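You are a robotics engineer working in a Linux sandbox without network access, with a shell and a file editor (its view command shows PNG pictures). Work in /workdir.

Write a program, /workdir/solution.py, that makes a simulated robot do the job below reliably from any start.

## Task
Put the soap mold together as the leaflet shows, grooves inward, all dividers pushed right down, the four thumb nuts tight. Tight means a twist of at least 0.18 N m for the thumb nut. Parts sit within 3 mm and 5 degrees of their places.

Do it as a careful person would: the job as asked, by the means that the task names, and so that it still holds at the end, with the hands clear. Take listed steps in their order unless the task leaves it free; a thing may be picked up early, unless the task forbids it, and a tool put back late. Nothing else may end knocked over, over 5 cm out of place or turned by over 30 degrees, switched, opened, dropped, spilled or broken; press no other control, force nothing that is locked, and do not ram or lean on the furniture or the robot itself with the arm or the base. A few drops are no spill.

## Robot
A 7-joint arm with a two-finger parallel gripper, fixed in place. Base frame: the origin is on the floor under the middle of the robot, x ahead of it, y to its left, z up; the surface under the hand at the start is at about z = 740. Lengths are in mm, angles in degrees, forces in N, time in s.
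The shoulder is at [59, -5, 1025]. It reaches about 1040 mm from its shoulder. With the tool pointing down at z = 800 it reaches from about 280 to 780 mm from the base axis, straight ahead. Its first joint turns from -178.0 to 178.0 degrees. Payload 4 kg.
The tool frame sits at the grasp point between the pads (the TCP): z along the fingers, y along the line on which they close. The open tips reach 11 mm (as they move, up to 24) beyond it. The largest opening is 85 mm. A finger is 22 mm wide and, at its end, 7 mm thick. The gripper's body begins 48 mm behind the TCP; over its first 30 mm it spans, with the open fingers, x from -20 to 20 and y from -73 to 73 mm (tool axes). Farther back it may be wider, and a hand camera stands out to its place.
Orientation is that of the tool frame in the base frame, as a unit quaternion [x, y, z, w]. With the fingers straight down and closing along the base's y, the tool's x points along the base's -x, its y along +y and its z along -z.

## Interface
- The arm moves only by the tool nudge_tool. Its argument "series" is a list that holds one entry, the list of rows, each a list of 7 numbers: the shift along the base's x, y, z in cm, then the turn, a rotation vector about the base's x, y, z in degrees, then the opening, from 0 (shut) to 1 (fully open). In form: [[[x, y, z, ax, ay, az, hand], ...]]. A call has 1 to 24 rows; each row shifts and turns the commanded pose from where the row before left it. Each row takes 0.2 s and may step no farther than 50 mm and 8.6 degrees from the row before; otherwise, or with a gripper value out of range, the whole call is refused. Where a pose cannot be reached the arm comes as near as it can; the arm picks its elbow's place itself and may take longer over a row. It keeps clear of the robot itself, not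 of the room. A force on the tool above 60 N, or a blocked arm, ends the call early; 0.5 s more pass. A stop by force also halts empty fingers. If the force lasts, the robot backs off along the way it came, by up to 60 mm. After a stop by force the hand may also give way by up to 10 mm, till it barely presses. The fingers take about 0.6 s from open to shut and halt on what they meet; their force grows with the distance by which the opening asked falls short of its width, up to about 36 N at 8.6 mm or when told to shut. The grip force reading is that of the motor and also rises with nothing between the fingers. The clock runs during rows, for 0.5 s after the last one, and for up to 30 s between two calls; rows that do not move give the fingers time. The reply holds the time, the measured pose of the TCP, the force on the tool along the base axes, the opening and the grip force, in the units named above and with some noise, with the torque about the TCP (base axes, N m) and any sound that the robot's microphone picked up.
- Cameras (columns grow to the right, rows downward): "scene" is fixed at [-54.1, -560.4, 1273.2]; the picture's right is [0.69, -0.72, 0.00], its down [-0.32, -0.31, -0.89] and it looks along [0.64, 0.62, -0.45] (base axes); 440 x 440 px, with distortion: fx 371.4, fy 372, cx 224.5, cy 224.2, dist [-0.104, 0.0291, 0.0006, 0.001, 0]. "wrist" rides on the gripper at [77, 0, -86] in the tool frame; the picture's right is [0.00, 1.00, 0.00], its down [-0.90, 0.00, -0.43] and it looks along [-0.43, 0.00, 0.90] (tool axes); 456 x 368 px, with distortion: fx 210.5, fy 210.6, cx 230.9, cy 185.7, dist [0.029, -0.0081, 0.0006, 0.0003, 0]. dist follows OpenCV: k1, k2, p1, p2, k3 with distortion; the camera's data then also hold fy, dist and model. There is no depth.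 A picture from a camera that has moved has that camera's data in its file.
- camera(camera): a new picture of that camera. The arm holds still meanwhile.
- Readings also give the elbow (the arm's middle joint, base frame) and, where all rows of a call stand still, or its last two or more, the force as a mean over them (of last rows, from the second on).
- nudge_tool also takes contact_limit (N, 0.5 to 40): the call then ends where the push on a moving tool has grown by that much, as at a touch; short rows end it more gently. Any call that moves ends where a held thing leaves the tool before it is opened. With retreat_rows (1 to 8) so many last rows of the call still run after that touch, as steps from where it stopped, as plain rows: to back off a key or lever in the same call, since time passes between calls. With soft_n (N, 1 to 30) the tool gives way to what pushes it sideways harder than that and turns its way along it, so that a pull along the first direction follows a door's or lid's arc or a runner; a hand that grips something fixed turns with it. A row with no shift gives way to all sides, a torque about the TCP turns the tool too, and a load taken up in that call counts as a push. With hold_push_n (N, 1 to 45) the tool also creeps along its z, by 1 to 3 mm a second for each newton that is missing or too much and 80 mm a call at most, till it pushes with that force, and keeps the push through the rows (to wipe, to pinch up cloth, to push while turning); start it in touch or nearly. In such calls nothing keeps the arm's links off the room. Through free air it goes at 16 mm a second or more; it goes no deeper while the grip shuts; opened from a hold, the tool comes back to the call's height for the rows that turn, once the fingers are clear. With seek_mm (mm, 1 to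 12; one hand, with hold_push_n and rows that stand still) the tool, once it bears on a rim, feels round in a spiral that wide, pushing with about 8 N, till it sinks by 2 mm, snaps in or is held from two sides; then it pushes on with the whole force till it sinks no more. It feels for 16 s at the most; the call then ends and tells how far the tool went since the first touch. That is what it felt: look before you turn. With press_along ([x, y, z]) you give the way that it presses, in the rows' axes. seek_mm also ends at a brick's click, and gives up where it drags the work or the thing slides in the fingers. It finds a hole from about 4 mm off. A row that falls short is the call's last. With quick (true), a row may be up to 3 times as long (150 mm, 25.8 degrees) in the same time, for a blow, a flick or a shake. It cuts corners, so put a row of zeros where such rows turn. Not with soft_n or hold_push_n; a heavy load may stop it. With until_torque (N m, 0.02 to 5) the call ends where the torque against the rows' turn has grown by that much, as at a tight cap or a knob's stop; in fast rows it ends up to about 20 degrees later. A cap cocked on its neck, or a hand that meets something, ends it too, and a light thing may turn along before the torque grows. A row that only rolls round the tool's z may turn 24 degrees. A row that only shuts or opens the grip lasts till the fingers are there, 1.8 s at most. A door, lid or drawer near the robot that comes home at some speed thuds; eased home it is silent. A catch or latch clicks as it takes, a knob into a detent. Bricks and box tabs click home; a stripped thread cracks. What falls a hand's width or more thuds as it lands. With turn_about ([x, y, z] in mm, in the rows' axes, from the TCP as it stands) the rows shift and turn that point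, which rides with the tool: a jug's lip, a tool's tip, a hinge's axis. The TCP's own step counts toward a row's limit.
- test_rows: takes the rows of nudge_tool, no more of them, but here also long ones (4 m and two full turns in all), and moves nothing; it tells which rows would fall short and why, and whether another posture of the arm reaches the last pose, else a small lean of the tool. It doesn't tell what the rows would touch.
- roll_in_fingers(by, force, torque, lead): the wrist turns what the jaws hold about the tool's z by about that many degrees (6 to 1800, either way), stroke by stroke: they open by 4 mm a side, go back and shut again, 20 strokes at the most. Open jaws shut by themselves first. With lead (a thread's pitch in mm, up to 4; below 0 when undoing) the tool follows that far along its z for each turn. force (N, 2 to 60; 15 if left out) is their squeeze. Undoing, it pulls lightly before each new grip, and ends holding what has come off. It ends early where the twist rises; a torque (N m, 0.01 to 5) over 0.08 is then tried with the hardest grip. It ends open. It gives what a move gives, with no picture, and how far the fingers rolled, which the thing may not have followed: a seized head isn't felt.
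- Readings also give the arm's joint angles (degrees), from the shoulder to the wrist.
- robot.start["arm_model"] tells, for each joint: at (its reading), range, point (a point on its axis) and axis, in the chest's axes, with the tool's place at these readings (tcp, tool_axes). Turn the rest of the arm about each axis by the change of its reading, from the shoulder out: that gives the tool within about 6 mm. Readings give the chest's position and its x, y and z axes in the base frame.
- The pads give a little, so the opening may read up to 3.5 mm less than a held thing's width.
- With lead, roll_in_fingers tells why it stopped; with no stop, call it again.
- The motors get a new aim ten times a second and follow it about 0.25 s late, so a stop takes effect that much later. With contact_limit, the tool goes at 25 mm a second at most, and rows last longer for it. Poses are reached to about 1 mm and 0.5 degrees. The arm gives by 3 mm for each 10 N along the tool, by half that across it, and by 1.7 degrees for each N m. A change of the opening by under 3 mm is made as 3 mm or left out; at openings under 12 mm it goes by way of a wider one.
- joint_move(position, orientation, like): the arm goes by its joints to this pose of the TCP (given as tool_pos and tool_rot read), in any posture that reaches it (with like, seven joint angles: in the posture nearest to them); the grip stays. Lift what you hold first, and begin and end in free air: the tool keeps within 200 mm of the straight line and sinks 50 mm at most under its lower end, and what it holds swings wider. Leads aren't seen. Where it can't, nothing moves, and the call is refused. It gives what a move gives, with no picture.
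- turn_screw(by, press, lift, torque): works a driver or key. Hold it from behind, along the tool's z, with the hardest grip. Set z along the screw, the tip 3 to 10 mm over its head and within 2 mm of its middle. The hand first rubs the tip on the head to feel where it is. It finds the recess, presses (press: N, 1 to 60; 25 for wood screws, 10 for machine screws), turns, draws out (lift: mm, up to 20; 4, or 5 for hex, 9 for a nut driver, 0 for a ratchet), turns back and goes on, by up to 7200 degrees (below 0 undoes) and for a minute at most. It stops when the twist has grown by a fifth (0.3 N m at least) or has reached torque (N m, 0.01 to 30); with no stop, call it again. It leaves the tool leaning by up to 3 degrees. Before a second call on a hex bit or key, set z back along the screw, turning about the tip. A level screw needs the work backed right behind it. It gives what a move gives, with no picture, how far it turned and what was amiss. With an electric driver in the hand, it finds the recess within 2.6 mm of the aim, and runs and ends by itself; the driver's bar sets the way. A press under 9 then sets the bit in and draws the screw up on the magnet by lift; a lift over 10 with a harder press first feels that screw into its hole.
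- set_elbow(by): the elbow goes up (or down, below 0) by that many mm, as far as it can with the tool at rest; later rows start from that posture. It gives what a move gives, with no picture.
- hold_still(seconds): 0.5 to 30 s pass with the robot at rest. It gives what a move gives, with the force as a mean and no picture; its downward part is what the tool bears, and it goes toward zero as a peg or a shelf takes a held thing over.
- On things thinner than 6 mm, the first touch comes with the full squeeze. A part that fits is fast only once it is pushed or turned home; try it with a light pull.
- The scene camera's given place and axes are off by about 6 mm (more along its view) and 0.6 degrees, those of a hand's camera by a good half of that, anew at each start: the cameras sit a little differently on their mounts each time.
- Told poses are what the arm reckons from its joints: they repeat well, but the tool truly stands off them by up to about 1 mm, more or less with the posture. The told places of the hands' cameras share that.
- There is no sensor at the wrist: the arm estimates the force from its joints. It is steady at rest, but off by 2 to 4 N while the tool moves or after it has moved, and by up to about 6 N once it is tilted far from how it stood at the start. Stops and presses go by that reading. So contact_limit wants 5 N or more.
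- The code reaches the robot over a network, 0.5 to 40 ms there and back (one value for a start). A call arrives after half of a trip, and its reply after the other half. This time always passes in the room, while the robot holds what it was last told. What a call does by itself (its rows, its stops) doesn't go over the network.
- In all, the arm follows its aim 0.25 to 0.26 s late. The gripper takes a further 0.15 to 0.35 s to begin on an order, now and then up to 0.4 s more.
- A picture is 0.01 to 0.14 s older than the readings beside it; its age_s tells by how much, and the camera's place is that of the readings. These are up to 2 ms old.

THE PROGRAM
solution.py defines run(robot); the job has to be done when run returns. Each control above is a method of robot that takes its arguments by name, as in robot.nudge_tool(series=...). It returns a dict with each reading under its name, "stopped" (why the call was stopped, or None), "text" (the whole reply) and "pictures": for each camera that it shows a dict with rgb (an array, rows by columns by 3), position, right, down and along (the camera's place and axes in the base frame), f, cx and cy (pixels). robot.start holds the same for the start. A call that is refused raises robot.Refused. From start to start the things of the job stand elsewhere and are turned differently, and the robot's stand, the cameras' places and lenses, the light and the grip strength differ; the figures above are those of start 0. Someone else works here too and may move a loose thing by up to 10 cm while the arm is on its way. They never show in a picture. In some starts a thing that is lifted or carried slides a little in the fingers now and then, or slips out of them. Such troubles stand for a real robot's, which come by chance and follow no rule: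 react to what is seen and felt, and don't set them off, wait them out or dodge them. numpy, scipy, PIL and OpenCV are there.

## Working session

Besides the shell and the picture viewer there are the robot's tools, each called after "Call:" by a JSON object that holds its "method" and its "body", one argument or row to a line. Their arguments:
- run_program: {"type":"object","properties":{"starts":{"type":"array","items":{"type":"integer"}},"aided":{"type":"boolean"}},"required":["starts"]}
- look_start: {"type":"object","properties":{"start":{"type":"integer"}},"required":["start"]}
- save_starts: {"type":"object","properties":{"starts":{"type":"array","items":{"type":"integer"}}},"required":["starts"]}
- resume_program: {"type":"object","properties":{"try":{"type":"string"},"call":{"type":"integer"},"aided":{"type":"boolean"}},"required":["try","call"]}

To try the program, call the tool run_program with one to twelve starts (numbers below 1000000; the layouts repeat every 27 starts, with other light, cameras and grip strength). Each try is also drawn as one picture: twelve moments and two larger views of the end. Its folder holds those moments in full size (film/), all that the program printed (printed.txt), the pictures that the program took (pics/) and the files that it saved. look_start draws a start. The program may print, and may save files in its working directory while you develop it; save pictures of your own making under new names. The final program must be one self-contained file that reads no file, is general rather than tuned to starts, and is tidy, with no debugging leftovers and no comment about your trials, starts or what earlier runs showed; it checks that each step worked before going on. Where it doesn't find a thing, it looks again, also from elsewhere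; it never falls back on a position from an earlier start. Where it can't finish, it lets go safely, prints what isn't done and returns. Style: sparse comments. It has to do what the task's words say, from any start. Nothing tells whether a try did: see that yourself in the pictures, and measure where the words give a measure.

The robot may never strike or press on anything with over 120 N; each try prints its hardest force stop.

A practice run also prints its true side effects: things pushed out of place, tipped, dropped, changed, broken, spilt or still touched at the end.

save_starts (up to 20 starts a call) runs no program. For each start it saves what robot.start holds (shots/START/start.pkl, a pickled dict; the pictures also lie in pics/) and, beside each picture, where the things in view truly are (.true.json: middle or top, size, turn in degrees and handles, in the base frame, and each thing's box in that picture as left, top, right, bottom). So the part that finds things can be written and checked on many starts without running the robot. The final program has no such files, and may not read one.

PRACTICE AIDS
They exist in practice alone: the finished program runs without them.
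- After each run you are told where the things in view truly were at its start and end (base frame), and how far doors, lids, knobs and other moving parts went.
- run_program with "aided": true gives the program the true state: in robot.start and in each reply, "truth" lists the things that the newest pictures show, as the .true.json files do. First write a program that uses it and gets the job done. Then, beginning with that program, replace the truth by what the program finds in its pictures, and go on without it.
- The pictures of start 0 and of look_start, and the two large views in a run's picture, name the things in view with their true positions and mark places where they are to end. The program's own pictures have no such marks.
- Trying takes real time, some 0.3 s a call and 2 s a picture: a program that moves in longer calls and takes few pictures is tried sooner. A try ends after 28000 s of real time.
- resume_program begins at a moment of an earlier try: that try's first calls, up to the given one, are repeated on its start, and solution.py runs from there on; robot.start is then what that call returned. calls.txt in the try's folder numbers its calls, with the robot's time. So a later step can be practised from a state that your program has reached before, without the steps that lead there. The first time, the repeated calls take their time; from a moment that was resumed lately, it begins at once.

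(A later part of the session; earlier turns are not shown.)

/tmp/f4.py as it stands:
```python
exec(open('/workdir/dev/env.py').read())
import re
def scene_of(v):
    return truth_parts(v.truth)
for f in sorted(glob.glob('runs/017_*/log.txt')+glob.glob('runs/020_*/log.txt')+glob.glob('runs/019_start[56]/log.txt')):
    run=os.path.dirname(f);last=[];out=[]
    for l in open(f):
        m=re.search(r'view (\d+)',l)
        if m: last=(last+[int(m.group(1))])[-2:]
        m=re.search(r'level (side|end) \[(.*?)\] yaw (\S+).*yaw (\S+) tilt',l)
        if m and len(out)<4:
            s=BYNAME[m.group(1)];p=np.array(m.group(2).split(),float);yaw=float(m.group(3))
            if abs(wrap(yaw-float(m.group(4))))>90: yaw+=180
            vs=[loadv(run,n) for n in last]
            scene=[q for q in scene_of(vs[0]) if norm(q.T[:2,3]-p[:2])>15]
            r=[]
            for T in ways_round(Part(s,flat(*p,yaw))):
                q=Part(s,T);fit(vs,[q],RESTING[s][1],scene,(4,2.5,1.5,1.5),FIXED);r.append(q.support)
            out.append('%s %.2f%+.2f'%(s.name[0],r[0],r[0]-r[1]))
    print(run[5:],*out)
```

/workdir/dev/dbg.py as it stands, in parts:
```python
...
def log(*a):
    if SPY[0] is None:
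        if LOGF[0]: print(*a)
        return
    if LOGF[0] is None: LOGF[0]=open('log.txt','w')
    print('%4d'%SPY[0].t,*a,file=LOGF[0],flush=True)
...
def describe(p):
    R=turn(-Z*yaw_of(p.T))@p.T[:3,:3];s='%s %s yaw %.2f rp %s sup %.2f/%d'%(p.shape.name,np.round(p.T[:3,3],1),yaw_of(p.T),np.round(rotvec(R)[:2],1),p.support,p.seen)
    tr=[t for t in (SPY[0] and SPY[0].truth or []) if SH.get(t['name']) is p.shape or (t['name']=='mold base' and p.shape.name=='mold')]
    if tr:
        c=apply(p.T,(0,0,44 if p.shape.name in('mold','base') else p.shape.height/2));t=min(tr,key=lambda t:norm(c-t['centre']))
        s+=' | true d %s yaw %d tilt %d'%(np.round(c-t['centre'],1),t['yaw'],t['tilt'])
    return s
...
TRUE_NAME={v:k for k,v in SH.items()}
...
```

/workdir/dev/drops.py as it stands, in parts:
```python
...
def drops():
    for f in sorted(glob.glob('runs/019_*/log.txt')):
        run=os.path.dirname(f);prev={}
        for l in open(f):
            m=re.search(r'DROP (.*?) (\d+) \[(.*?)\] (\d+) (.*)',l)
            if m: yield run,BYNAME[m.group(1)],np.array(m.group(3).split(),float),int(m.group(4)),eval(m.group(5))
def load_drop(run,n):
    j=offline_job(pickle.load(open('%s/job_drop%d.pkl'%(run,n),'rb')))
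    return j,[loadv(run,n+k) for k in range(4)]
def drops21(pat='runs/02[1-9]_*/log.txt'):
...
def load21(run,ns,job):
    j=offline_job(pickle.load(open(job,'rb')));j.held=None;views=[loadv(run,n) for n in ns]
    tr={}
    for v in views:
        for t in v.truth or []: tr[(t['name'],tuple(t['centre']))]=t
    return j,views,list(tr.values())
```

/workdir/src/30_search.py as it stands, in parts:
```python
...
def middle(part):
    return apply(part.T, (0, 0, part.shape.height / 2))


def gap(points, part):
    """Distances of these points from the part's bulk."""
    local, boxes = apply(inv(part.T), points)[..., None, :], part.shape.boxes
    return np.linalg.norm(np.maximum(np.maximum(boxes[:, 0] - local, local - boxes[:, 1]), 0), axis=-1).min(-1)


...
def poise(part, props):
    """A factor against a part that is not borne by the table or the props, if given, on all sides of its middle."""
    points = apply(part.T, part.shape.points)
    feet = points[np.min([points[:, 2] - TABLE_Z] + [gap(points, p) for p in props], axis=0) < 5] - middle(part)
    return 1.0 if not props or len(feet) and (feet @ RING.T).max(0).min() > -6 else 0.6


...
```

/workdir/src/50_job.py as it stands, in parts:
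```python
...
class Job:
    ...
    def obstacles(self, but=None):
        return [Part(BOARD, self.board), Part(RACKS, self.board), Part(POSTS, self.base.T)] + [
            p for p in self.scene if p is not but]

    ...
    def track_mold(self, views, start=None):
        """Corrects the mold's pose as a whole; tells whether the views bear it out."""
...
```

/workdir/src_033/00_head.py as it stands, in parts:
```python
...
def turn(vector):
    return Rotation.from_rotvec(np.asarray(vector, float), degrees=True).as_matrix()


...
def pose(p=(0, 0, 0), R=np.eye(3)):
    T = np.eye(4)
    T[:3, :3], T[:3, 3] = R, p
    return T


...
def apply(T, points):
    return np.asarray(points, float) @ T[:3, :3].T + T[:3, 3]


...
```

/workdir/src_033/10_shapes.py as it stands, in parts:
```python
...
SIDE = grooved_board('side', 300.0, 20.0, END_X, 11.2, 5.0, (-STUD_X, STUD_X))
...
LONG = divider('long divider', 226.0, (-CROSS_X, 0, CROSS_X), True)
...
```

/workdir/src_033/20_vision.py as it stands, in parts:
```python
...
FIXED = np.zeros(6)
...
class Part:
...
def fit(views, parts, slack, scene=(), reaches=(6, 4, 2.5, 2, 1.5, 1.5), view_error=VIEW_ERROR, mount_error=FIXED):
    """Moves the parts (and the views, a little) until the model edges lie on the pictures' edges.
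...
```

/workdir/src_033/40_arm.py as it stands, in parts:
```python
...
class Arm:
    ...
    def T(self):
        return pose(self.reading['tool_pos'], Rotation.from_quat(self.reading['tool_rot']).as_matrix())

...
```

```bash
cd /workdir && sed -n 721,1080p src/50_job.py
```

```text
        def passes(i, rim, path):
            swing = [(0, 0)] * 3 + (GROOVE_SWING if seat.lead else HOLE_SWING) + [(0, 0)] * 2
            for moves in (zip(np.r_[2, 2, np.linspace(-1.2, -3.3, len(swing) - 2)], swing), [(-min(6.0, rim - 1), (0, 0))]):
                for height, (dx, dy) in moves:
                    heights[i] = rim + height
                    path.append(hand(dx, dy if seat.lead else dy * np.eye(2)[i]))
                arm.follow(path)
                path, lag = [], self.lags(tip)[i]
                log('    feel', rim, i, height, np.array([along, across[i]]), 'lag', self.lags(tip), 'F', arm.force)  #DBG
                if lag > 1.6:
                    lever_arm, yielded = (1 - 2 * i) * tip - self.pinch()[0], max(0.0, -height - lag - 0.6)
                    self.pivot(-np.degrees(0.7 * yielded * lever_arm / max(abs(lever_arm), tip) ** 2))
                    return False
            return True

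        def sinks(rim, rock):
            if rock:
                heights[:] = self.height_over(goal) - 2.5
                arm.follow([hand(0, rock * np.sin(a) * np.array([1, -1])) for a in np.arange(17) * np.pi / 4])
            for depth in (9, 12):
                heights[:] = max(rim - depth, 1)
                arm.follow([hand()])
            log('    step %.1f' % heights[0], 'rock', rock, 'lag', self.lags(tip), 'F', arm.force)  #DBG
            return self.lags(tip).max() < 2.6

        arm.move(shifted(arm.aimed, Z * max(0.0, hand()[2, 3] - arm.aimed[2, 3])), hand(), step=15)
        for rim in seat.rims:
            heights[:] = rim + 2.5
            if arm.move(hand(), step=5, contact_limit=10):
                return False
            for i in (first, 1 - first):
                away = 2 * i - 1
                centre = (along + away * (seat.lead if i == first else 2 * seat.lead + shove), across[i])
                for back, aside in GROOVE_FEELERS if seat.lead else HOLE_FEELERS[:None if rim == seat.rims[0] else 13]:
                    heights[i] = rim + 2
                    lifted = hand()
                    along, across[i] = centre[0] + back * away, centre[1] + aside
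                    if passes(i, rim, [lifted]):
                        break
                else:
                    return False
            along -= (seat.lead + shove / 2) * away
            if not any(sinks(rim, rock) for rock in ((0, 3.5) if rim > seat.rims[-1] else (0,))):
                return False
        centre = (along, across.copy())
        for back, aside in WIGGLES if seat.shape is CROSS else WIGGLES[:4]:
            heights[:] = self.height_over(goal) + 2 * bool(back or aside)
            along, across = centre[0] + back, centre[1] + aside
            arm.follow([hand()] * 2)
            heights[:] = -4
            arm.move(hand(), step=3, contact_limit=11)
            log('    sink', (back, aside), 'level %.1f' % self.height_over(goal), 'lag', self.lags(tip), 'F', arm.force)  #DBG
            if self.height_over(goal) < 3:
                arm.move(shifted(arm.T, -Z * 10), step=3)
                log('    press', 'level %.1f' % self.height_over(goal), 'lag', self.lags(tip), 'F', arm.force)  #DBG
                if self.height_over(goal) < 1.5:
                    return True
        return False

    def feel_on(self, seat, goal):
        """Feels the held nut over the stud's tip and down to the thread; tells whether it went."""
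        arm, rim = self.arm, seat.rims[0]

        def hand(offset, height):
            return goal @ flat(*offset, height) @ inv(self.grip)

        last = (0, 0)
        arm.move(shifted(arm.aimed, Z * (rim + 4 - self.height_over(goal))), hand(last, rim + 4), step=15)
        for offset in HOLE_FEELERS:
            arm.follow([hand(last, rim + 2)] + [hand(offset, rim + z) for z in (2, 2, -1, -4)])
            last = offset
            log('    feel nut', np.array(offset), 'level %.1f' % self.height_over(goal), 'F', arm.force)  #DBG
            if self.height_over(goal) < rim - 2.2:
                arm.move(hand(offset, THREAD_H - 3), step=2)
                log('    thread', 'level %.1f' % self.height_over(goal), 'F', arm.force)  #DBG
                if self.height_over(goal) < THREAD_H + 2:
                    return True
        return False

    def shake_down(self, goal):
        """Nudges a part that hangs on the studs to and fro between open fingers; tells whether it slid down."""
        arm = self.arm
        arm.move(arm.T)
        for along in (1.2, -2.4, 1.2, 0):
            arm.grip(self.span + 4)
            sweep = np.linspace(3, 6.5, 21) * np.sin(np.arange(21) * np.pi / 4)
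            arm.follow([shifted(arm.aimed, goal[:3, 1] * aside) for aside in sweep])
            if self.held.shape is BATTEN:
                return True
            arm.grip(0)
            log('   SHAKE', arm.opening)  #DBG
            if arm.opening < self.span - 5:
                return True
            arm.slide(goal[:3, 0] * along)
        return False

    def withdraw(self, seat, goal):
        """Lifts the held part straight out of its seat; tells whether it came away without the mold."""
        arm, low, rise = self.arm, self.arm.T, seat.rims[0] + 25 - self.height_over(goal)
        for sway in (0, 1.5, 3):
            steps = np.linspace(0, rise, int(abs(rise) / (3 if sway else 8)) + 2)
            arm.follow([shifted(low, Z * z + goal[:3, 1] * sway * np.sin(z / 2)) for z in steps])
            if seat.shape is NUT or self.mold_lies(self.look_with_part()):
                return True
            log('   HOOKED')  #DBG
            arm.move(shifted(low, -Z * 2), step=5)
        return False

    def insert(self, seat, like):
        """Brings the held part into its seat, a nut only on to its thread; gives the seat's pose.

        A part that has stuck on its way down is left there, to be pressed home.
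        """
        for attempt in range(4):
            level = attempt > 0 and seat.shape in (END, CROSS) and self.straighten()
            goal = self.hover(seat, like)
            first = (attempt + ((goal @ inv(self.grip))[:3, 0] @ goal[:3, 0] < 0)) % 2
            shove = attempt * (seat.shape in (END, LONG))
            felt = level or self.settle(self.rest_of(seat, goal))
            if felt and (self.feel_on(seat, goal) if seat.shape is NUT else self.feel_in(seat, goal, int(first), shove)):
                return goal
            log('   FAILED', truth_of(TRUE_NAME[seat.shape], self.held.T[:3, 3]), 'mine', middle(self.held))  #DBG
            self.check_held()
            on_studs = felt and len(seat.rims) > 1 and self.height_over(goal) < seat.rims[1] + 4
            if on_studs and self.shake_down(goal) or not self.withdraw(seat, goal):
                return goal
            self.check_mold()
        raise Trouble(f'the {seat.shape.name} does not go in')

    def press_down(self, seat):
        """Presses on a placed part with the fingertips; gives how far it still stands above its seat."""
        arm, shape, excess = self.arm, seat.shape, []
        arm.asked = 0.0
        for x in (0,) if shape is NUT else (-0.3 * shape.length, 0.3 * shape.length):
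            top = apply(self.base.T @ seat.T, (x, 0, shape.height))
            T = aim(top + Z * (tip_length(0) - 1), heading(top))
            self.go(raised(shifted(T, Z * 30), 0), 890)
            arm.move(shifted(T, -Z * 5), step=5, contact_limit=10)
            arm.slide(-Z * 8, step=3)
            excess.append(arm.T[2, 3] - T[2, 3])
            arm.slide(Z * 35)
        log('  PRESS', shape.name, np.array(excess))  #DBG
        return max(excess)

    def faces_out(self, part, views):
        """Whether a placed part fits the views clearly better with its grooves on the other side."""
        rivals = [Part(part.shape, T @ flat(x, 0, 0)) for T in ways_round(part) for x in (0, -1.5, 1.5)]
        for rival in rivals:
            fit(views, [rival], (1, 0.7, 1, 0.5, 0.3, 0.3), [p for p in self.scene if p is not part], (2.5, 1.5, 1.5), FIXED)
        inward, outward = np.reshape([p.support for p in rivals], (2, -1)).max(1)
        log('   grooves %.2f %.2f' % (inward, outward))  #DBG
        return outward > inward + 0.04

    def verify(self, newest):
        """Presses down whatever looks high; the newest part counts as loose again if it stays so or faces out."""
        views, part, fault = self.check_mold(), newest.part, None
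        for seat in self.seats:
            if seat.part and seat.shape is not NUT and (
                    self.excess(seat) > 2 or part.support < 0.5 if seat is newest else self.excess(seat) > 3.5):
                if self.press_down(seat) > 2 and seat is newest:
                    fault = 'is not right down'
        if part.shape in (SIDE, END) and self.faces_out(part, views) and self.faces_out(part, self.mold_views(110, 985)):
            part.T, fault = part.T @ HALF_TURN, 'has its grooves outward'
        if fault:
            self.loose.append(part)
            newest.part = None
            raise Trouble(f'the {part.shape.name} {fault}')

    # ------------------------------------------------------------ nuts

    def nut_hand(self, seat, height, roll=0.0):
        """The hand around a nut that is this high over its seat, with the fingertips clear of the batten."""
        p = np.r_[seat.part.T[:2, 3], (self.base.T @ seat.T)[2, 3] + height + 6 + tip_length(NUT.width) - 1]
        return aim(p, heading(p - SHOULDER) + roll)

    def cinch(self, seat, height):
        """Turns a nut on with the hardest grip; tells whether it became so tight that the pads slipped.

        The fingers part as they climb a corner of the nut, which takes about twice the twist asked for.
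        """
        arm, openings, slipped = self.arm, [], 0
        arm.move(self.nut_hand(seat, height, 75))
        arm.grip(0)
        if arm.opening < NUT.width - 6:
            seat.part = None
            raise Dropped('a nut is not on its stud')
        while len(openings) < 30 and slipped < 7 and not arm.spin(-5):
            openings.append(arm.opening)
            slipped += bool(slipped or arm.opening > min(openings) + 1.15)
        log('  cinch', slipped, openings, 'yaw', self.look() and truth_of('thumb nut', seat.part.T[:3, 3]))  #DBG
        arm.grip(NUT.width + 10)
        return slipped == 7

    def screw(self, seat, height, loose=True):
        """Runs the nut between the fingers down from this height; tells whether it came tight at the bottom."""
        arm, tight = self.arm, False
        for _ in range(8):
            if loose:
                rolled, stop = arm.roll(720, TORQUE)
                height -= rolled / 360
                loose = not stop and height > 0.05
                arm.slide(Z * (self.nut_hand(seat, max(0.0, height)) - arm.aimed)[2, 3])
            else:
                tight = self.cinch(seat, max(0.0, height))
                if tight or height < -2:
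                    break
                height, loose = height - 0.4, True
        log('  screwed', height, tight)  #DBG
        arm.move(raised(arm.aimed, arm.aimed[2, 3] + 40), step=20)
        return tight and height < 1.5

    def tighten(self, seat):
        """Feels whether a nut is on its stud, right down and tight, and makes it so."""
        arm = self.arm
        for attempt in range(4):
            height = max(0.0, self.press_down(seat))
            arm.asked = NUT.width + 14
            T = self.nut_hand(seat, height)
            self.go(shifted(T, Z * 25), 890)
            if arm.move(T, step=8, contact_limit=10):
                raise Trouble('the fingers met something beside a nut')
            if attempt > 1 and height > 2:
                height -= arm.roll(-432, 2 * TORQUE)[0] / 360
            if self.screw(seat, height, attempt > 1):
                return
        raise Trouble('a nut does not come tight')

    # ------------------------------------------------------------ steps

    def next_loose(self, seat):
        """The part to take for this seat: first what lies on the mold, then what has fallen and can be raised."""
        goal = self.base.T @ seat.T

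        def rank(part):
            clear = (np.abs(apply(inv(self.base.T), core(part))[:, :2]) > (160, 115)).any(1).all()
            flipped = part.shape is END and part.T[:3, 0] @ goal[:3, 0] < 0
            return clear, fallen(part) != bool(self.seats[0].part), flipped, norm((part.T - goal)[:3, 3]) + 5 * self.whim()

        for looks in range(4):
            parts = [p for p in self.loose if p.shape is seat.shape]
            if parts and self.board is not None and (looks or self.missing(seat.shape) <= 0):
                return min(parts, key=rank)
            if looks < 3:
                self.survey()
        raise Trouble(f'no {seat.shape.name} is in sight')

    def fetch(self, seat):
        """Picks up a part for this seat; gives the pose in which it is to go there."""
        part, goal = self.next_loose(seat), self.base.T @ seat.T
        for _ in range(6):
            part, views = self.inspect(part)
            if part.shape is NUT:
                G, way = self.plan_nut_grasp(part), goal
            else:
                G, way = self.plan_grasp(part, top_grasps(part.shape),
                                         [goal] if part.shape in (SIDE, END) else [goal, goal @ HALF_TURN])
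            if not G:
                self.ready(part, views, goal[:3, 3])
                part = part if self.seats[0].part else self.next_loose(seat)
                continue
            log('  plan', untwist(G.hand @ inv(aim((0, 0, 0)))), G.opening)  #DBG
            self.pick(part, views, G)
            if part.shape is not NUT or unrest(self.grip, 0) < 2.5:
                return way
            self.put_back()
        raise Trouble(f'the {seat.shape.name} cannot be taken')

    def fill(self, seat):
        if self.seats[0].part:
            self.bring_near()
        goal = self.insert(seat, self.fetch(seat))
        if seat.shape is NUT:
            seat.part, self.held = self.held, None
            seat.part.T = goal
            keep_job(self, 'nut')  #DBG
            if not self.screw(seat, THREAD_H):
                self.check_mold()
                self.tighten(seat)
        else:
            seat.part = self.release()
            seat.part.T = goal
        self.verify(seat)

    def free_hand(self):
        """Lays down what is held and lifts the hand clear."""
        arm = self.arm
        if self.held:
            self.put_back()
        arm.grip(max(arm.asked, arm.opening + 10))
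        arm.move(raised(arm.aimed, TRAVEL_Z), step=20)

    def recover(self, trouble):
        """Frees the hand and looks for what has fallen; fallen parts that keep failing are looked for anew."""
        lost, self.held = (self.held, None) if isinstance(trouble, Dropped) else (None, self.held)
        last = lost and self.arm.T @ self.grip
        self.free_hand()
        self.check_mold()
        if lost:
            self.find_dropped(lost.shape, last)
        elif self.attempt in (3, 5):
            self.loose = [p for p in self.loose if not fallen(p)]

    def assemble(self):
        """Fills the seats in their order and then goes over the nuts once more."""
        troubles, trouble = Counter(), None
        while self.untested:
            seat = next((s for s in self.seats if not s.part), self.untested[0])
            log('=== seat', self.seats.index(seat), seat.shape.name, 'call', self.arm.robot.calls, self.arm.reading['joint angles'])  #DBG
            keep_job(self, '%d_%d' % (self.seats.index(seat), self.arm.robot.calls))  #DBG
            self.attempt = troubles[seat]
            try:
                if trouble:
                    self.recover(trouble)
                    trouble = None
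                if seat.part:
                    self.bring_near()
                    self.tighten(seat)
                    self.check_mold()
                    self.untested.remove(seat)
                else:
                    self.fill(seat)
            except (Trouble, ValueError) as error:
                log('RETRY', error, '' if isinstance(error, Trouble) else traceback.format_exc())  #DBG
                trouble, troubles[seat] = error, self.attempt + 1
                if self.attempt > 6:
                    raise

    def give_up(self):
        """Lets go: on a free place if it can, else on whatever is underneath."""
        try:
            self.free_hand()
        except Trouble:
            if self.held:
                self.arm.slide(Z * (TABLE_Z - self.arm.aimed[2, 3]), step=5, contact_limit=7)
            self.held = None
            self.free_hand()

    def undone(self):
        empty = Counter(s.shape.name for s in self.seats if not s.part)
        return [f'{count} x {name} to put in' for name, count in empty.items()] + [f'{len(self.untested)} x nut to make tight']


def run(robot):
    robot = Spy(robot)  #DBG
    job = Job(robot)
    try:
        job.find_base()
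        job.survey()
        job.assemble()
        print('The mold is assembled and its four nuts are tight.')
    except Exception as error:
        log('TROUBLE', traceback.format_exc())  #DBG
        print(f'Stopped: {error}. Not done: {", ".join(job.undone())}.')
        with suppress(Exception):
            job.give_up()
```

```bash
cd /workdir && cat dev/f4.py dev/env.py dev/ev.sh; cat dev/dbg.py; grep -v OK /tmp/n0 /tmp/n1 | head -20; diff <(cat src_033/*.py) <(cat src/*.py)
```

```text
exec(open('/workdir/dev/drops.py').read())
if os.environ.get("V"): VERBOSE=True;LOGF[0]=True
k,m=int(sys.argv[1]),int(sys.argv[2])
def cases():
    for run,shape,at,n,truth in drops():
        yield run,shape,at,n,lambda:(*load_drop(run,n),truth)
    for run,shape,at,ns,job in [*drops21("runs/02[1-3]_*/log.txt"),*drops21("runs/03[3-9]_*/log.txt")]:
        def f():
            j,views,tr=load21(run,ns,job)
            if j.placed: j.track_mold(views)
            return j,views,[(t['centre'],t['yaw'],t['tilt']) for t in tr if t['name']==TRUE_NAME[shape]]
        yield run,shape,at,ns[0],f
for i,(run,shape,at,n,f) in enumerate(cases()):
    if i%m!=k or len(sys.argv)>3 and not any(x==run[5:]+':%d'%n for x in sys.argv[3:]): continue
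    j,views,truth=f();t0=time.time()
    new=[t for t in truth if not any(norm(middle(p)-t[0])<10 for p in j.scene)]
    r=find(shape,views,j.table_area(at,220),j.scene,j.floor,1,j.obstacles() if "poise" in globals() else True)
    if not r or not new: print(run[5:],n,shape.name[:5],'NONE',new,*map(describe,r),flush=True);continue
    p=r[0];t=min(new,key=lambda t:norm(middle(p)-t[0]));e=norm(middle(p)-t[0])
    print(run[5:],n,shape.name[:5],'OK ' if e<4.5 and abs(min(tilt_of(p.T),180-tilt_of(p.T))-min(t[2],180-t[2]))<5 else 'BAD','e %.1f'%e,'tilt %.0f/%d yaw %.0f/%d'%(tilt_of(p.T),t[2],yaw_of(p.T),t[1]),'sup %.2f/%d m %.2f'%(p.support,p.seen,p.merit),'t %.0f'%(time.time()-t0),flush=True)
import glob,sys,os,json
os.chdir('/workdir');sys.path.insert(0,'dev')
for f in sorted(glob.glob(''+os.environ.get('SRC','src')+'/[0-8]*.py'))+['dev/dbg.py','dev/draw.py']: exec(compile(open(f).read(),f,'exec'))
from pk import sheet
from PIL import Image
BYNAME={s.name:s for s in (BASE,SIDE,END,LONG,CROSS,BATTEN,NUT)}
def loadv(run,n,mount=None):
    d=pickle.load(open('%s/v%03d.pkl'%(run,n),'rb'))
    v=View(dict(rgb=cv2.imdecode(d['jpg'],1),f=d['focal'][0],fy=d['focal'][1],cx=d['centre'][0],cy=d['centre'][1],dist=d['dist']),d['hand'],85,d['mount'] if mount is None else mount)
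    v.gripper.boxes=d['gripper'];v.carried=[Part(BYNAME[k],T) for k,T in d['carried']];v.soft*=d.get('white',1);v.truth=d['truth'];return v
#!/bin/bash
cd /workdir; for d in runs/$1_start${2:-*}; do echo "--- $d"; grep -vE "TEXT (taken|joints|stopped|stops)|twist at the wrist" $d/log.txt | grep -E "RETRY|TROUBLE|FAILED|PRESS [^n]|REGRIP|screwed.*False|SOUND|STOP|SHORT|TEXT|INJECT|DROPPED|READY|PUSH|SHAKE|rock [1-9]|MISGRIP|HOOKED" | sed -E "s/\{'name': '[a-z ]*', //; s/'size': \[[^]]*\], //; s/ +/ /g" | cut -c1-${W:-120} | head -${N:-14}; done

import pickle,time,traceback
cv2.setNumThreads(1)
np.set_printoptions(precision=2,suppress=True,linewidth=250)
KNOWN={'time_s','tool_pos','tool_rot','contact_force','mean force','ft_torque','grip_width','gripper_force','joint angles','elbow','chest position','chest axes','fingers rolled','strokes','stopped','sound','','taken','stops so far',"joints allow a turn about the tool's z of"}
SPY=[None];LOGF=[None]
class Spy:
    def __init__(s,robot): s.r=robot;s.start=robot.start;s.calls=0;s.t=robot.start['time_s'];s.truth=robot.start.get('truth');s.n=0;s.Refused=robot.Refused;SPY[0]=s
    def __getattr__(s,k):
        f=getattr(s.r,k)
        def g(**kw):
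            r=f(**kw);s.calls+=1;s.t=r.get('time_s',s.t)
            if k=='camera': s.truth=r.get('truth')
            if r.get('sound'): log('   SOUND',r['sound'])
            if r.get('stopped') and 'contact_limit' not in kw: log('   STOP',r['stopped'])
            for l in r.get('text','').split('\n'):
                if l.split(':')[0].strip() not in KNOWN and not l.startswith('stopped'): log('   TEXT',l)
            return r
        return g
def log(*a):
    if SPY[0] is None:
        if LOGF[0]: print(*a)
        return
    if LOGF[0] is None: LOGF[0]=open('log.txt','w')
    print('%4d'%SPY[0].t,*a,file=LOGF[0],flush=True)
def keep_view(v):
    s=SPY[0];s.n+=1
    pickle.dump(dict(jpg=cv2.imencode('.png',v.rgb.astype(np.uint8))[1],hand=v.hand,mount=v.mount.copy(),focal=v.focal,centre=v.centre,dist=v.dist,gripper=v.gripper.boxes,white=getattr(v,'soft').mean((0,1))/v.rgb.mean((0,1)),carried=[(p.shape.name,p.T) for p in v.carried],truth=s.truth,call=s.calls),open('v%03d.pkl'%s.n,'wb'))
    log('      view',s.n,'call',s.calls)
SH={'mold base':BASE,'grooved side':SIDE,'mold end':END,'long divider':LONG,'cross divider':CROSS,'clamp batten':BATTEN,'thumb nut':NUT}
def describe(p):
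    R=turn(-Z*yaw_of(p.T))@p.T[:3,:3];s='%s %s yaw %.2f rp %s sup %.2f/%d'%(p.shape.name,np.round(p.T[:3,3],1),yaw_of(p.T),np.round(rotvec(R)[:2],1),p.support,p.seen)
    tr=[t for t in (SPY[0] and SPY[0].truth or []) if SH.get(t['name']) is p.shape or (t['name']=='mold base' and p.shape.name=='mold')]
    if tr:
        c=apply(p.T,(0,0,44 if p.shape.name in('mold','base') else p.shape.height/2));t=min(tr,key=lambda t:norm(c-t['centre']))
        s+=' | true d %s yaw %d tilt %d'%(np.round(c-t['centre'],1),t['yaw'],t['tilt'])
    return s
def show(p,tag=''): print(tag,describe(p))
def rep(a,tag,goal=None):
    r=a.reading
    e='' if goal is None else 'err %s %s'%(a.T[:3,3]-goal[:3,3],rotvec(a.T[:3,:3]@goal[:3,:3].T))
    log(tag,a.T[:3,3],e,'F',r['contact_force'],r['ft_torque'],'w',r['grip_width'],r['gripper_force'],r['stopped'] or '')
def truth_parts(tr):
    out=[]
    for t in tr:
        if t['name'] in SH:
            s=SH[t['name']];c=t['centre']
            out.append(Part(s,flat(c[0],c[1],t['foot_top_z'][0] if t['tilt']==0 else c[2]-s.height/2,t['yaw']+(90 if s is BATTEN else 0))))
    return out
def truth_of(name,p):
    tr=[t for t in (SPY[0].truth or []) if t['name']==name]
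    return min(tr,key=lambda t:norm(np.array(t['centre'])-p)) if tr else None
SHAPES={s.name:s for s in (BOARD,BASE,SIDE,END,LONG,CROSS,BATTEN,NUT)}
def keep_job(j,tag):
    P=lambda p:None if p is None else (p.shape.name,p.T,p.slack)
    pickle.dump(dict(homes={k.name:v for k,v in j.homes.items()},span=j.span,board=j.board,white=j.white,origin=j.origin,full_grip=j.full_grip,base=P(j.base),held=P(j.held),grip=j.grip,loose=[P(p) for p in j.loose],seats=[P(s.part) for s in j.seats],mount=j.arm.mount,aimed=j.arm.aimed,asked=j.arm.asked,call=SPY[0].calls),open('job_%s.pkl'%tag,'wb'))
def load_job(j,d):
    def P(x):
        if x is None: return None
        p=Part(SHAPES[x[0]],np.array(x[1]));p.slack=x[2];return p
    j.board,j.base,j.held=d['board'],P(d['base']),P(d['held']);j.white,j.origin,j.full_grip=d['white'],d['origin'],d['full_grip'];j.grip=d['grip'];j.loose=[P(x) for x in d['loose']];j.surveys=1;j.span=d.get('span');j.homes={SHAPES[k]:v for k,v in d.get('homes',{}).items()}
    for s,x in zip(j.seats,d['seats']): s.part=P(x)
    j.arm.mount,j.arm.aimed,j.arm.asked=d['mount'],d['aimed'],d['asked'];SPY[0].calls=d['call']
TRUE_NAME={v:k for k,v in SH.items()}
VERBOSE=False
/tmp/n0:021_start1 40 side NONE [([517.0, 189.0, 806.0], -51.0, 30)]
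/tmp/n0:021_start3 48 end BAD e 3.3 tilt 79/90 yaw -3/-3 sup 0.83/369 m 0.83 t 34
/tmp/n0:021_start6 78 side NONE [([528.0, 307.0, 789.0], -156.0, 0), ([602.0, 137.0, 789.0], 24.0, 0)]
/tmp/n1:019_start17 23 side BAD e 41.2 tilt 1/0 yaw 0/180 sup 0.56/831 m 0.55 t 48
/tmp/n1:021_start6 46 side NONE [([485.0, 314.0, 789.0], -147.0, 0), ([583.0, 160.0, 789.0], 33.0, 0)]
/tmp/n1:021_start6 145 side NONE [([623.0, 495.0, 789.0], 176.0, 0), ([609.0, 312.0, 789.0], 176.0, 0)]
/tmp/n1:033_start500 69 long  BAD e 9.0 tilt 91/90 yaw 59/59 sup 0.53/487 m 0.53 t 37
416a417
> RING = np.array([turn(Z * angle) @ X for angle in range(0, 360, 30)])
491c492
<         ring = np.c_[np.cos(np.arange(12) * np.pi / 6), np.sin(np.arange(12) * np.pi / 6)]
---
>         ring = RING[:, :2]
546a548,554
> def poise(part, props):
>     """A factor against a part that is not borne by the table or the props, if given, on all sides of its middle."""
>     points = apply(part.T, part.shape.points)
>     feet = points[np.min([points[:, 2] - TABLE_Z] + [gap(points, p) for p in props], axis=0) < 5] - middle(part)
>     return 1.0 if not props or len(feet) and (feet @ RING.T).max(0).min() > -6 else 0.6
> 
> 
614c622
< def find_fallen(shape, views, area, scene):
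---
> def find_fallen(shape, views, area, scene, props):
621c629
<         part.merit, part.slack = standing(part, views, scene), slack
---
>         part.merit, part.slack = standing(part, views, scene) * poise(part, props), slack
625c633
<     for z in (755, 770, 790, 810, 830):
---
>     for z in (755, 770, 790, 810, 830, 855):
627,628c635,636
<         for rolls in ((90, 50, -50), (0, 30, -30)):
<             for x, y, yaw in plan.rectangles(shape.length, np.abs(turn(X * max(rolls[0], 20))[1]) @ size, 3):
---
>         for rolls in ((90, 50, -50), (20, -20), (0,)):
>             for x, y, yaw in plan.rectangles(shape.length, np.abs(turn(X * rolls[0])[1]) @ size, 3):
634a643
>     for p in sorted(tries, key=lambda p: -p.merit)[:6 * VERBOSE]: log('     try', describe(p), '%.2f' % p.merit, poise(p, props))  #DBG
644,645c653,657
< def find(shape, views, area, scene, floor, count, any_way=False):
<     """The likeliest loose parts of this shape in the area, the best first. Nothing in scene is found."""
---
> def find(shape, views, area, scene, floor, count, props=()):
>     """The likeliest loose parts of this shape in the area, the best first. Nothing in scene is found.
> 
>     With props, the things that it may lie on, a part is also looked for as fallen.
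>     """
647c659
<     for view in views if any_way else ():
---
>     for view in views if props else ():
668,669c680,681
<     if any_way and shape is not NUT and len(sure) < count:
<         for part in find_fallen(shape, views, area, scene + sure):
---
>     if props and shape is not NUT and len(sure) < count:
>         for part in find_fallen(shape, views, area, scene + sure, props):
1185c1197,1198
<                 self.loose += find(shape, views, self.table_area(), self.scene, self.floor, self.missing(shape), self.surveys > 1)
---
>                 props = self.obstacles() if self.surveys > 1 and self.board is not None else ()
>                 self.loose += find(shape, views, self.table_area(), self.scene, self.floor, self.missing(shape), props)
1189,1191c1202,1208
<     def find_dropped(self, shape, point):
<         views = [self.look_at(np.r_[point[:2] + offset, 770], 1030) for offset in ((0, -60), (50, 0), (0, 60), (-50, 0))]
<         found = find(shape, views, self.table_area(point, 220), self.scene, self.floor, 1, True)
---
>     def find_dropped(self, shape, T):
>         """Looks for a part that left the fingers at T; a board that lies flat is taken to point the same way."""
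>         views = [self.look_at(np.r_[T[:2, 3] + offset, 770], 1030) for offset in ((0, -60), (50, 0), (0, 60), (-50, 0))]
>         found = find(shape, views, self.table_area(T[:3, 3], 220), self.scene, self.floor, 1, self.obstacles())
>         for part in found:
>             if shape in (SIDE, END) and abs(part.T[2, 2]) < 0.1 and part.T[:3, 0] @ T[:3, 0] < 0:
>                 part.T = part.T @ about_middle(shape, 180 * Y)
1193c1210
<         log('  DROPPED', point, *map(describe, found))  #DBG
---
>         log('  DROPPED', T[:3, 3], *map(describe, found))  #DBG
1304,1307c1321,1326
<             log('  near', describe(near))  #DBG
<             if near.support < 0.75:
<                 others = find(shape, views, self.table_area(middle(part), 140), self.scene, self.floor, 1, fallen(part))
<                 near = others[0] if others and others[0].support > near.support + 0.05 else near
---
>             props = self.obstacles() if fallen(part) else ()
>             trust = near.support * poise(near, props)
>             log('  near', describe(near), poise(near, props))  #DBG
>             if trust < 0.75:
>                 others = find(shape, views, self.table_area(middle(part), 140), self.scene, self.floor, 1, props)
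>                 near = others[0] if others and others[0].support > trust + 0.05 else near
1313c1332
<                 if settled and part.support > 0.52:
---
>                 if settled and part.support * poise(part, props) > 0.52:
2012,2013c2031
<         """Frees the hand and looks for what has fallen."""
<         point = self.arm.T[:3, 3]
---
>         """Frees the hand and looks for what has fallen; fallen parts that keep failing are looked for anew."""
2014a2033
>         last = lost and self.arm.T @ self.grip
2018c2037,2039
<             self.find_dropped(lost.shape, point)
---
>             self.find_dropped(lost.shape, last)
>         elif self.attempt in (3, 5):
>             self.loose = [p for p in self.loose if not fallen(p)]
```

```bash
cd /workdir && (SRC=src_033 python3 dev/f4.py 0 1 021_start1:40 021_start3:48 > /tmp/o0 2>&1 & SRC=src_033 python3 dev/f4.py 0 1 019_start17:23 033_start500:69 > /tmp/o1 2>&1; wait); cat /tmp/o0 /tmp/o1; cat /tmp/cfg.py; grep -c OK /tmp/n0 /tmp/n1
```

```text
021_start1 40 side NONE [([517.0, 189.0, 806.0], -51.0, 30)]
021_start3 48 end BAD e 3.3 tilt 79/90 yaw -3/-3 sup 0.83/369 m 0.83 t 56
019_start17 23 side OK  e 0.8 tilt 8/8 yaw 45/45 sup 0.89/906 m 0.89 t 94
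033_start500 69 long  OK  e 0.8 tilt 91/90 yaw 59/59 sup 0.77/541 m 0.77 t 55
SEED,POOL,COUNT=7,list(range(11)),3
/tmp/n0:46
/tmp/n1:49
```

```bash
cd /workdir && (V=1 python3 dev/f4.py 0 1 019_start17:23 > /tmp/o0 2>&1 & V=1 python3 dev/f4.py 0 1 033_start500:69 > /tmp/o1 2>&1; wait); cat /tmp/o0 /tmp/o1 | cut -c1-170
```

```text
      try side [577.4 347.1 749.3] yaw 0.37 rp [1.  0.2] sup 0.55/785 -0.00
      try side [577.6 347.1 749.2] yaw -179.63 rp [-1.  -0.3] sup 0.53/906 -0.00
    cand side [577.4 347.1 749.3] yaw 0.37 rp [1.  0.2] sup 0.55/785
      try side [610.4 347.4 749.1] yaw 0.70 rp [1.  0.7] sup 0.54/848 -0.00
      try side [608.4 347.7 748.6] yaw -179.21 rp [-1.1 -0.9] sup 0.48/973 -0.00
    cand side [610.4 347.4 749.1] yaw 0.70 rp [1.  0.7] sup 0.54/848
      try side [551.  347.  749.3] yaw 0.30 rp [1.  0.1] sup 0.55/714 -0.00
      try side [551.6 347.1 749.2] yaw -179.73 rp [-0.9 -0.1] sup 0.54/812 -0.00
    cand side [551.  347.  749.3] yaw 0.30 rp [1.  0.1] sup 0.55/714
     try side [607.1 347.3 749.2] yaw 0.38 rp [1.  0.2] sup 0.67/710 0.66 1.0
     try side [572.6 347.  749.4] yaw -179.57 rp [-1.  -0.4] sup 0.62/647 0.62 1.0
     try side [577.5 347.1 749.3] yaw 0.40 rp [1.  0.3] sup 0.62/657 0.62 1.0
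     try side [578.1 347.1 749.3] yaw 0.36 rp [1.  0.2] sup 0.60/658 0.60 1.0
     try side [625.7 262.9 783.2] yaw 45.37 rp [ 5.9 -6.3] sup 0.86/654 0.52 0.6
     try side [646.  283.5 786.3] yaw 45.39 rp [ 5.9 -6.3] sup 0.76/635 0.46 0.6
    fallen side [607.1 347.3 749.2] yaw 0.38 rp [1.  0.2] sup 0.56/831 0.55
019_start17 23 side BAD e 41.2 tilt 1/0 yaw 0/180 sup 0.56/831 m 0.55 t 91
  track mold [600.1  47.1 748.9] yaw -90.19 rp [ 0.3 -0.1] sup 0.64/3415 moved [-0.73 -0.23 -0.09  0.3  -0.05 -0.24]
      try long divider [374.7 207.7 748.9] yaw 91.64 rp [-0.5 -0.6] sup 0.22/147 -0.00
      try long divider [374.3 207.3 793.7] yaw 91.57 rp [179.7  -0. ] sup 0.23/150 -0.10
    cand long divider [374.7 207.7 748.9] yaw 91.64 rp [-0.5 -0.6] sup 0.22/147
     try long divider [577.  -16.4 804.8] yaw 58.85 rp [-89.6  16.3] sup 0.65/356 0.62 1.0
     try long divider [541.1  11.5 802.3] yaw 59.16 rp [88.3 16.1] sup 0.59/365 0.56 1.0
     try long divider [538.4   6.9 804.3] yaw 59.18 rp [88.3 16.1] sup 0.55/409 0.55 1.0
     try long divider [540.7  11.2 802.9] yaw 59.44 rp [88.3 15.7] sup 0.50/413 0.50 1.0
     try long divider [571.9 -24.7 808.5] yaw 58.86 rp [-88.   16.5] sup 0.77/391 0.45 0.6
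     try long divider [532.1  -1.9 807. ] yaw 60.12 rp [86.7 17. ] sup 0.43/452 0.43 1.0
    fallen long divider [576.3 -17.6 805.3] yaw 58.79 rp [-89.6  16.4] sup 0.53/487 0.53
033_start500 69 long  BAD e 9.0 tilt 91/90 yaw 59/59 sup 0.53/487 m 0.53 t 77
```

```bash
cd /workdir && cat > /tmp/t1.py <<'EOF'
exec(open('/workdir/dev/drops.py').read())
def rpt(j,p):
    props=j.obstacles()
    pts=apply(p.T,p.shape.points)
    print(describe(p), 'poise',poise(p,props),'lowest',pts[:,2].min())
    for q in props:
        g=gap(pts,q);w=apply(q.T,q.shape.points);h=gap(w,p)
        if min(g.min(),h.min())<15: print('   ',q.shape.name,np.round(q.T[:3,3]),'%.1f %.1f'%(g.min(),h.min()),np.round(pts[g.argmin()]-middle(p)),np.round(w[h.argmin()]-middle(p)))
for run,shape,at,n,truth in drops():
    if run[5:]=='019_start17' and n==23:
        j,views=load_drop(run,n);print(truth)
        p=Part(SIDE,pose((625.7,262.9,783.2),turn(Z*45.37)@turn([5.9,-6.3,0])));rpt(j,p)
for run,shape,at,ns,job in drops21("runs/033_start500/log.txt"):
    if ns[0]==69:
        j,views,tr=load21(run,ns,job);j.track_mold(views);print([t for t in tr if t['name']==TRUE_NAME[shape]])
        p=Part(LONG,pose((571.9,-24.7,808.5),turn(Z*58.86)@turn([-88,16.5,0])));fit(views,[p],(5,5,5,6,4,4),j.scene,(4,2.5,1.5,1.5),FIXED);rpt(j,p)
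EOF
python3 /tmp/t1.py
```

```text
[([566.0, 346.0, 771.0], 180.0, 0), ([626.0, 259.0, 806.0], 45.0, 8)]
side [625.7 262.9 783.2] yaw 45.04 rp [ 5.9 -6.3] sup 0.00/0 poise 0.6 lowest 765.8969754409814
    base [601. 146. 749.] 0.0 0.0 [ -97. -108.  -40.] [-107. -100.  -38.]
[{'name': 'long divider', 'centre': [628.0, 47.0, 789.0], 'size': [226.0, 4.0, 45.0], 'yaw': 90.0, 'tilt': 0, 'foot_top_z': [767.0, 812.0]}, {'name': 'long divider', 'centre': [553.0, -13.0, 809.0], 'size': [226.0, 4.0, 45.0], 'yaw': 59.0, 'tilt': 90, 'foot_top_z': [767.0, 850.0]}]
long divider [572.3 -25.  807.1] yaw 48.94 rp [-88.3   8.3] sup 0.16/622 poise 1.0 lowest 784.6576751653947
    studs [600.  47. 749.] 7.0 11.1 [-40. -80.  13.] [-51. -73.  29.]
    side [508.  49. 767.] 0.6 0.1 [-40. -12.   5.] [-39. -11.   5.]
    end [599. -67. 766.] 2.9 3.0 [-16. -52.   7.] [-17. -52.   4.]
    long divider [628.  47. 765.] 0.0 0.0 [ 71.  47. -14.] [ 70.  60. -18.]
```

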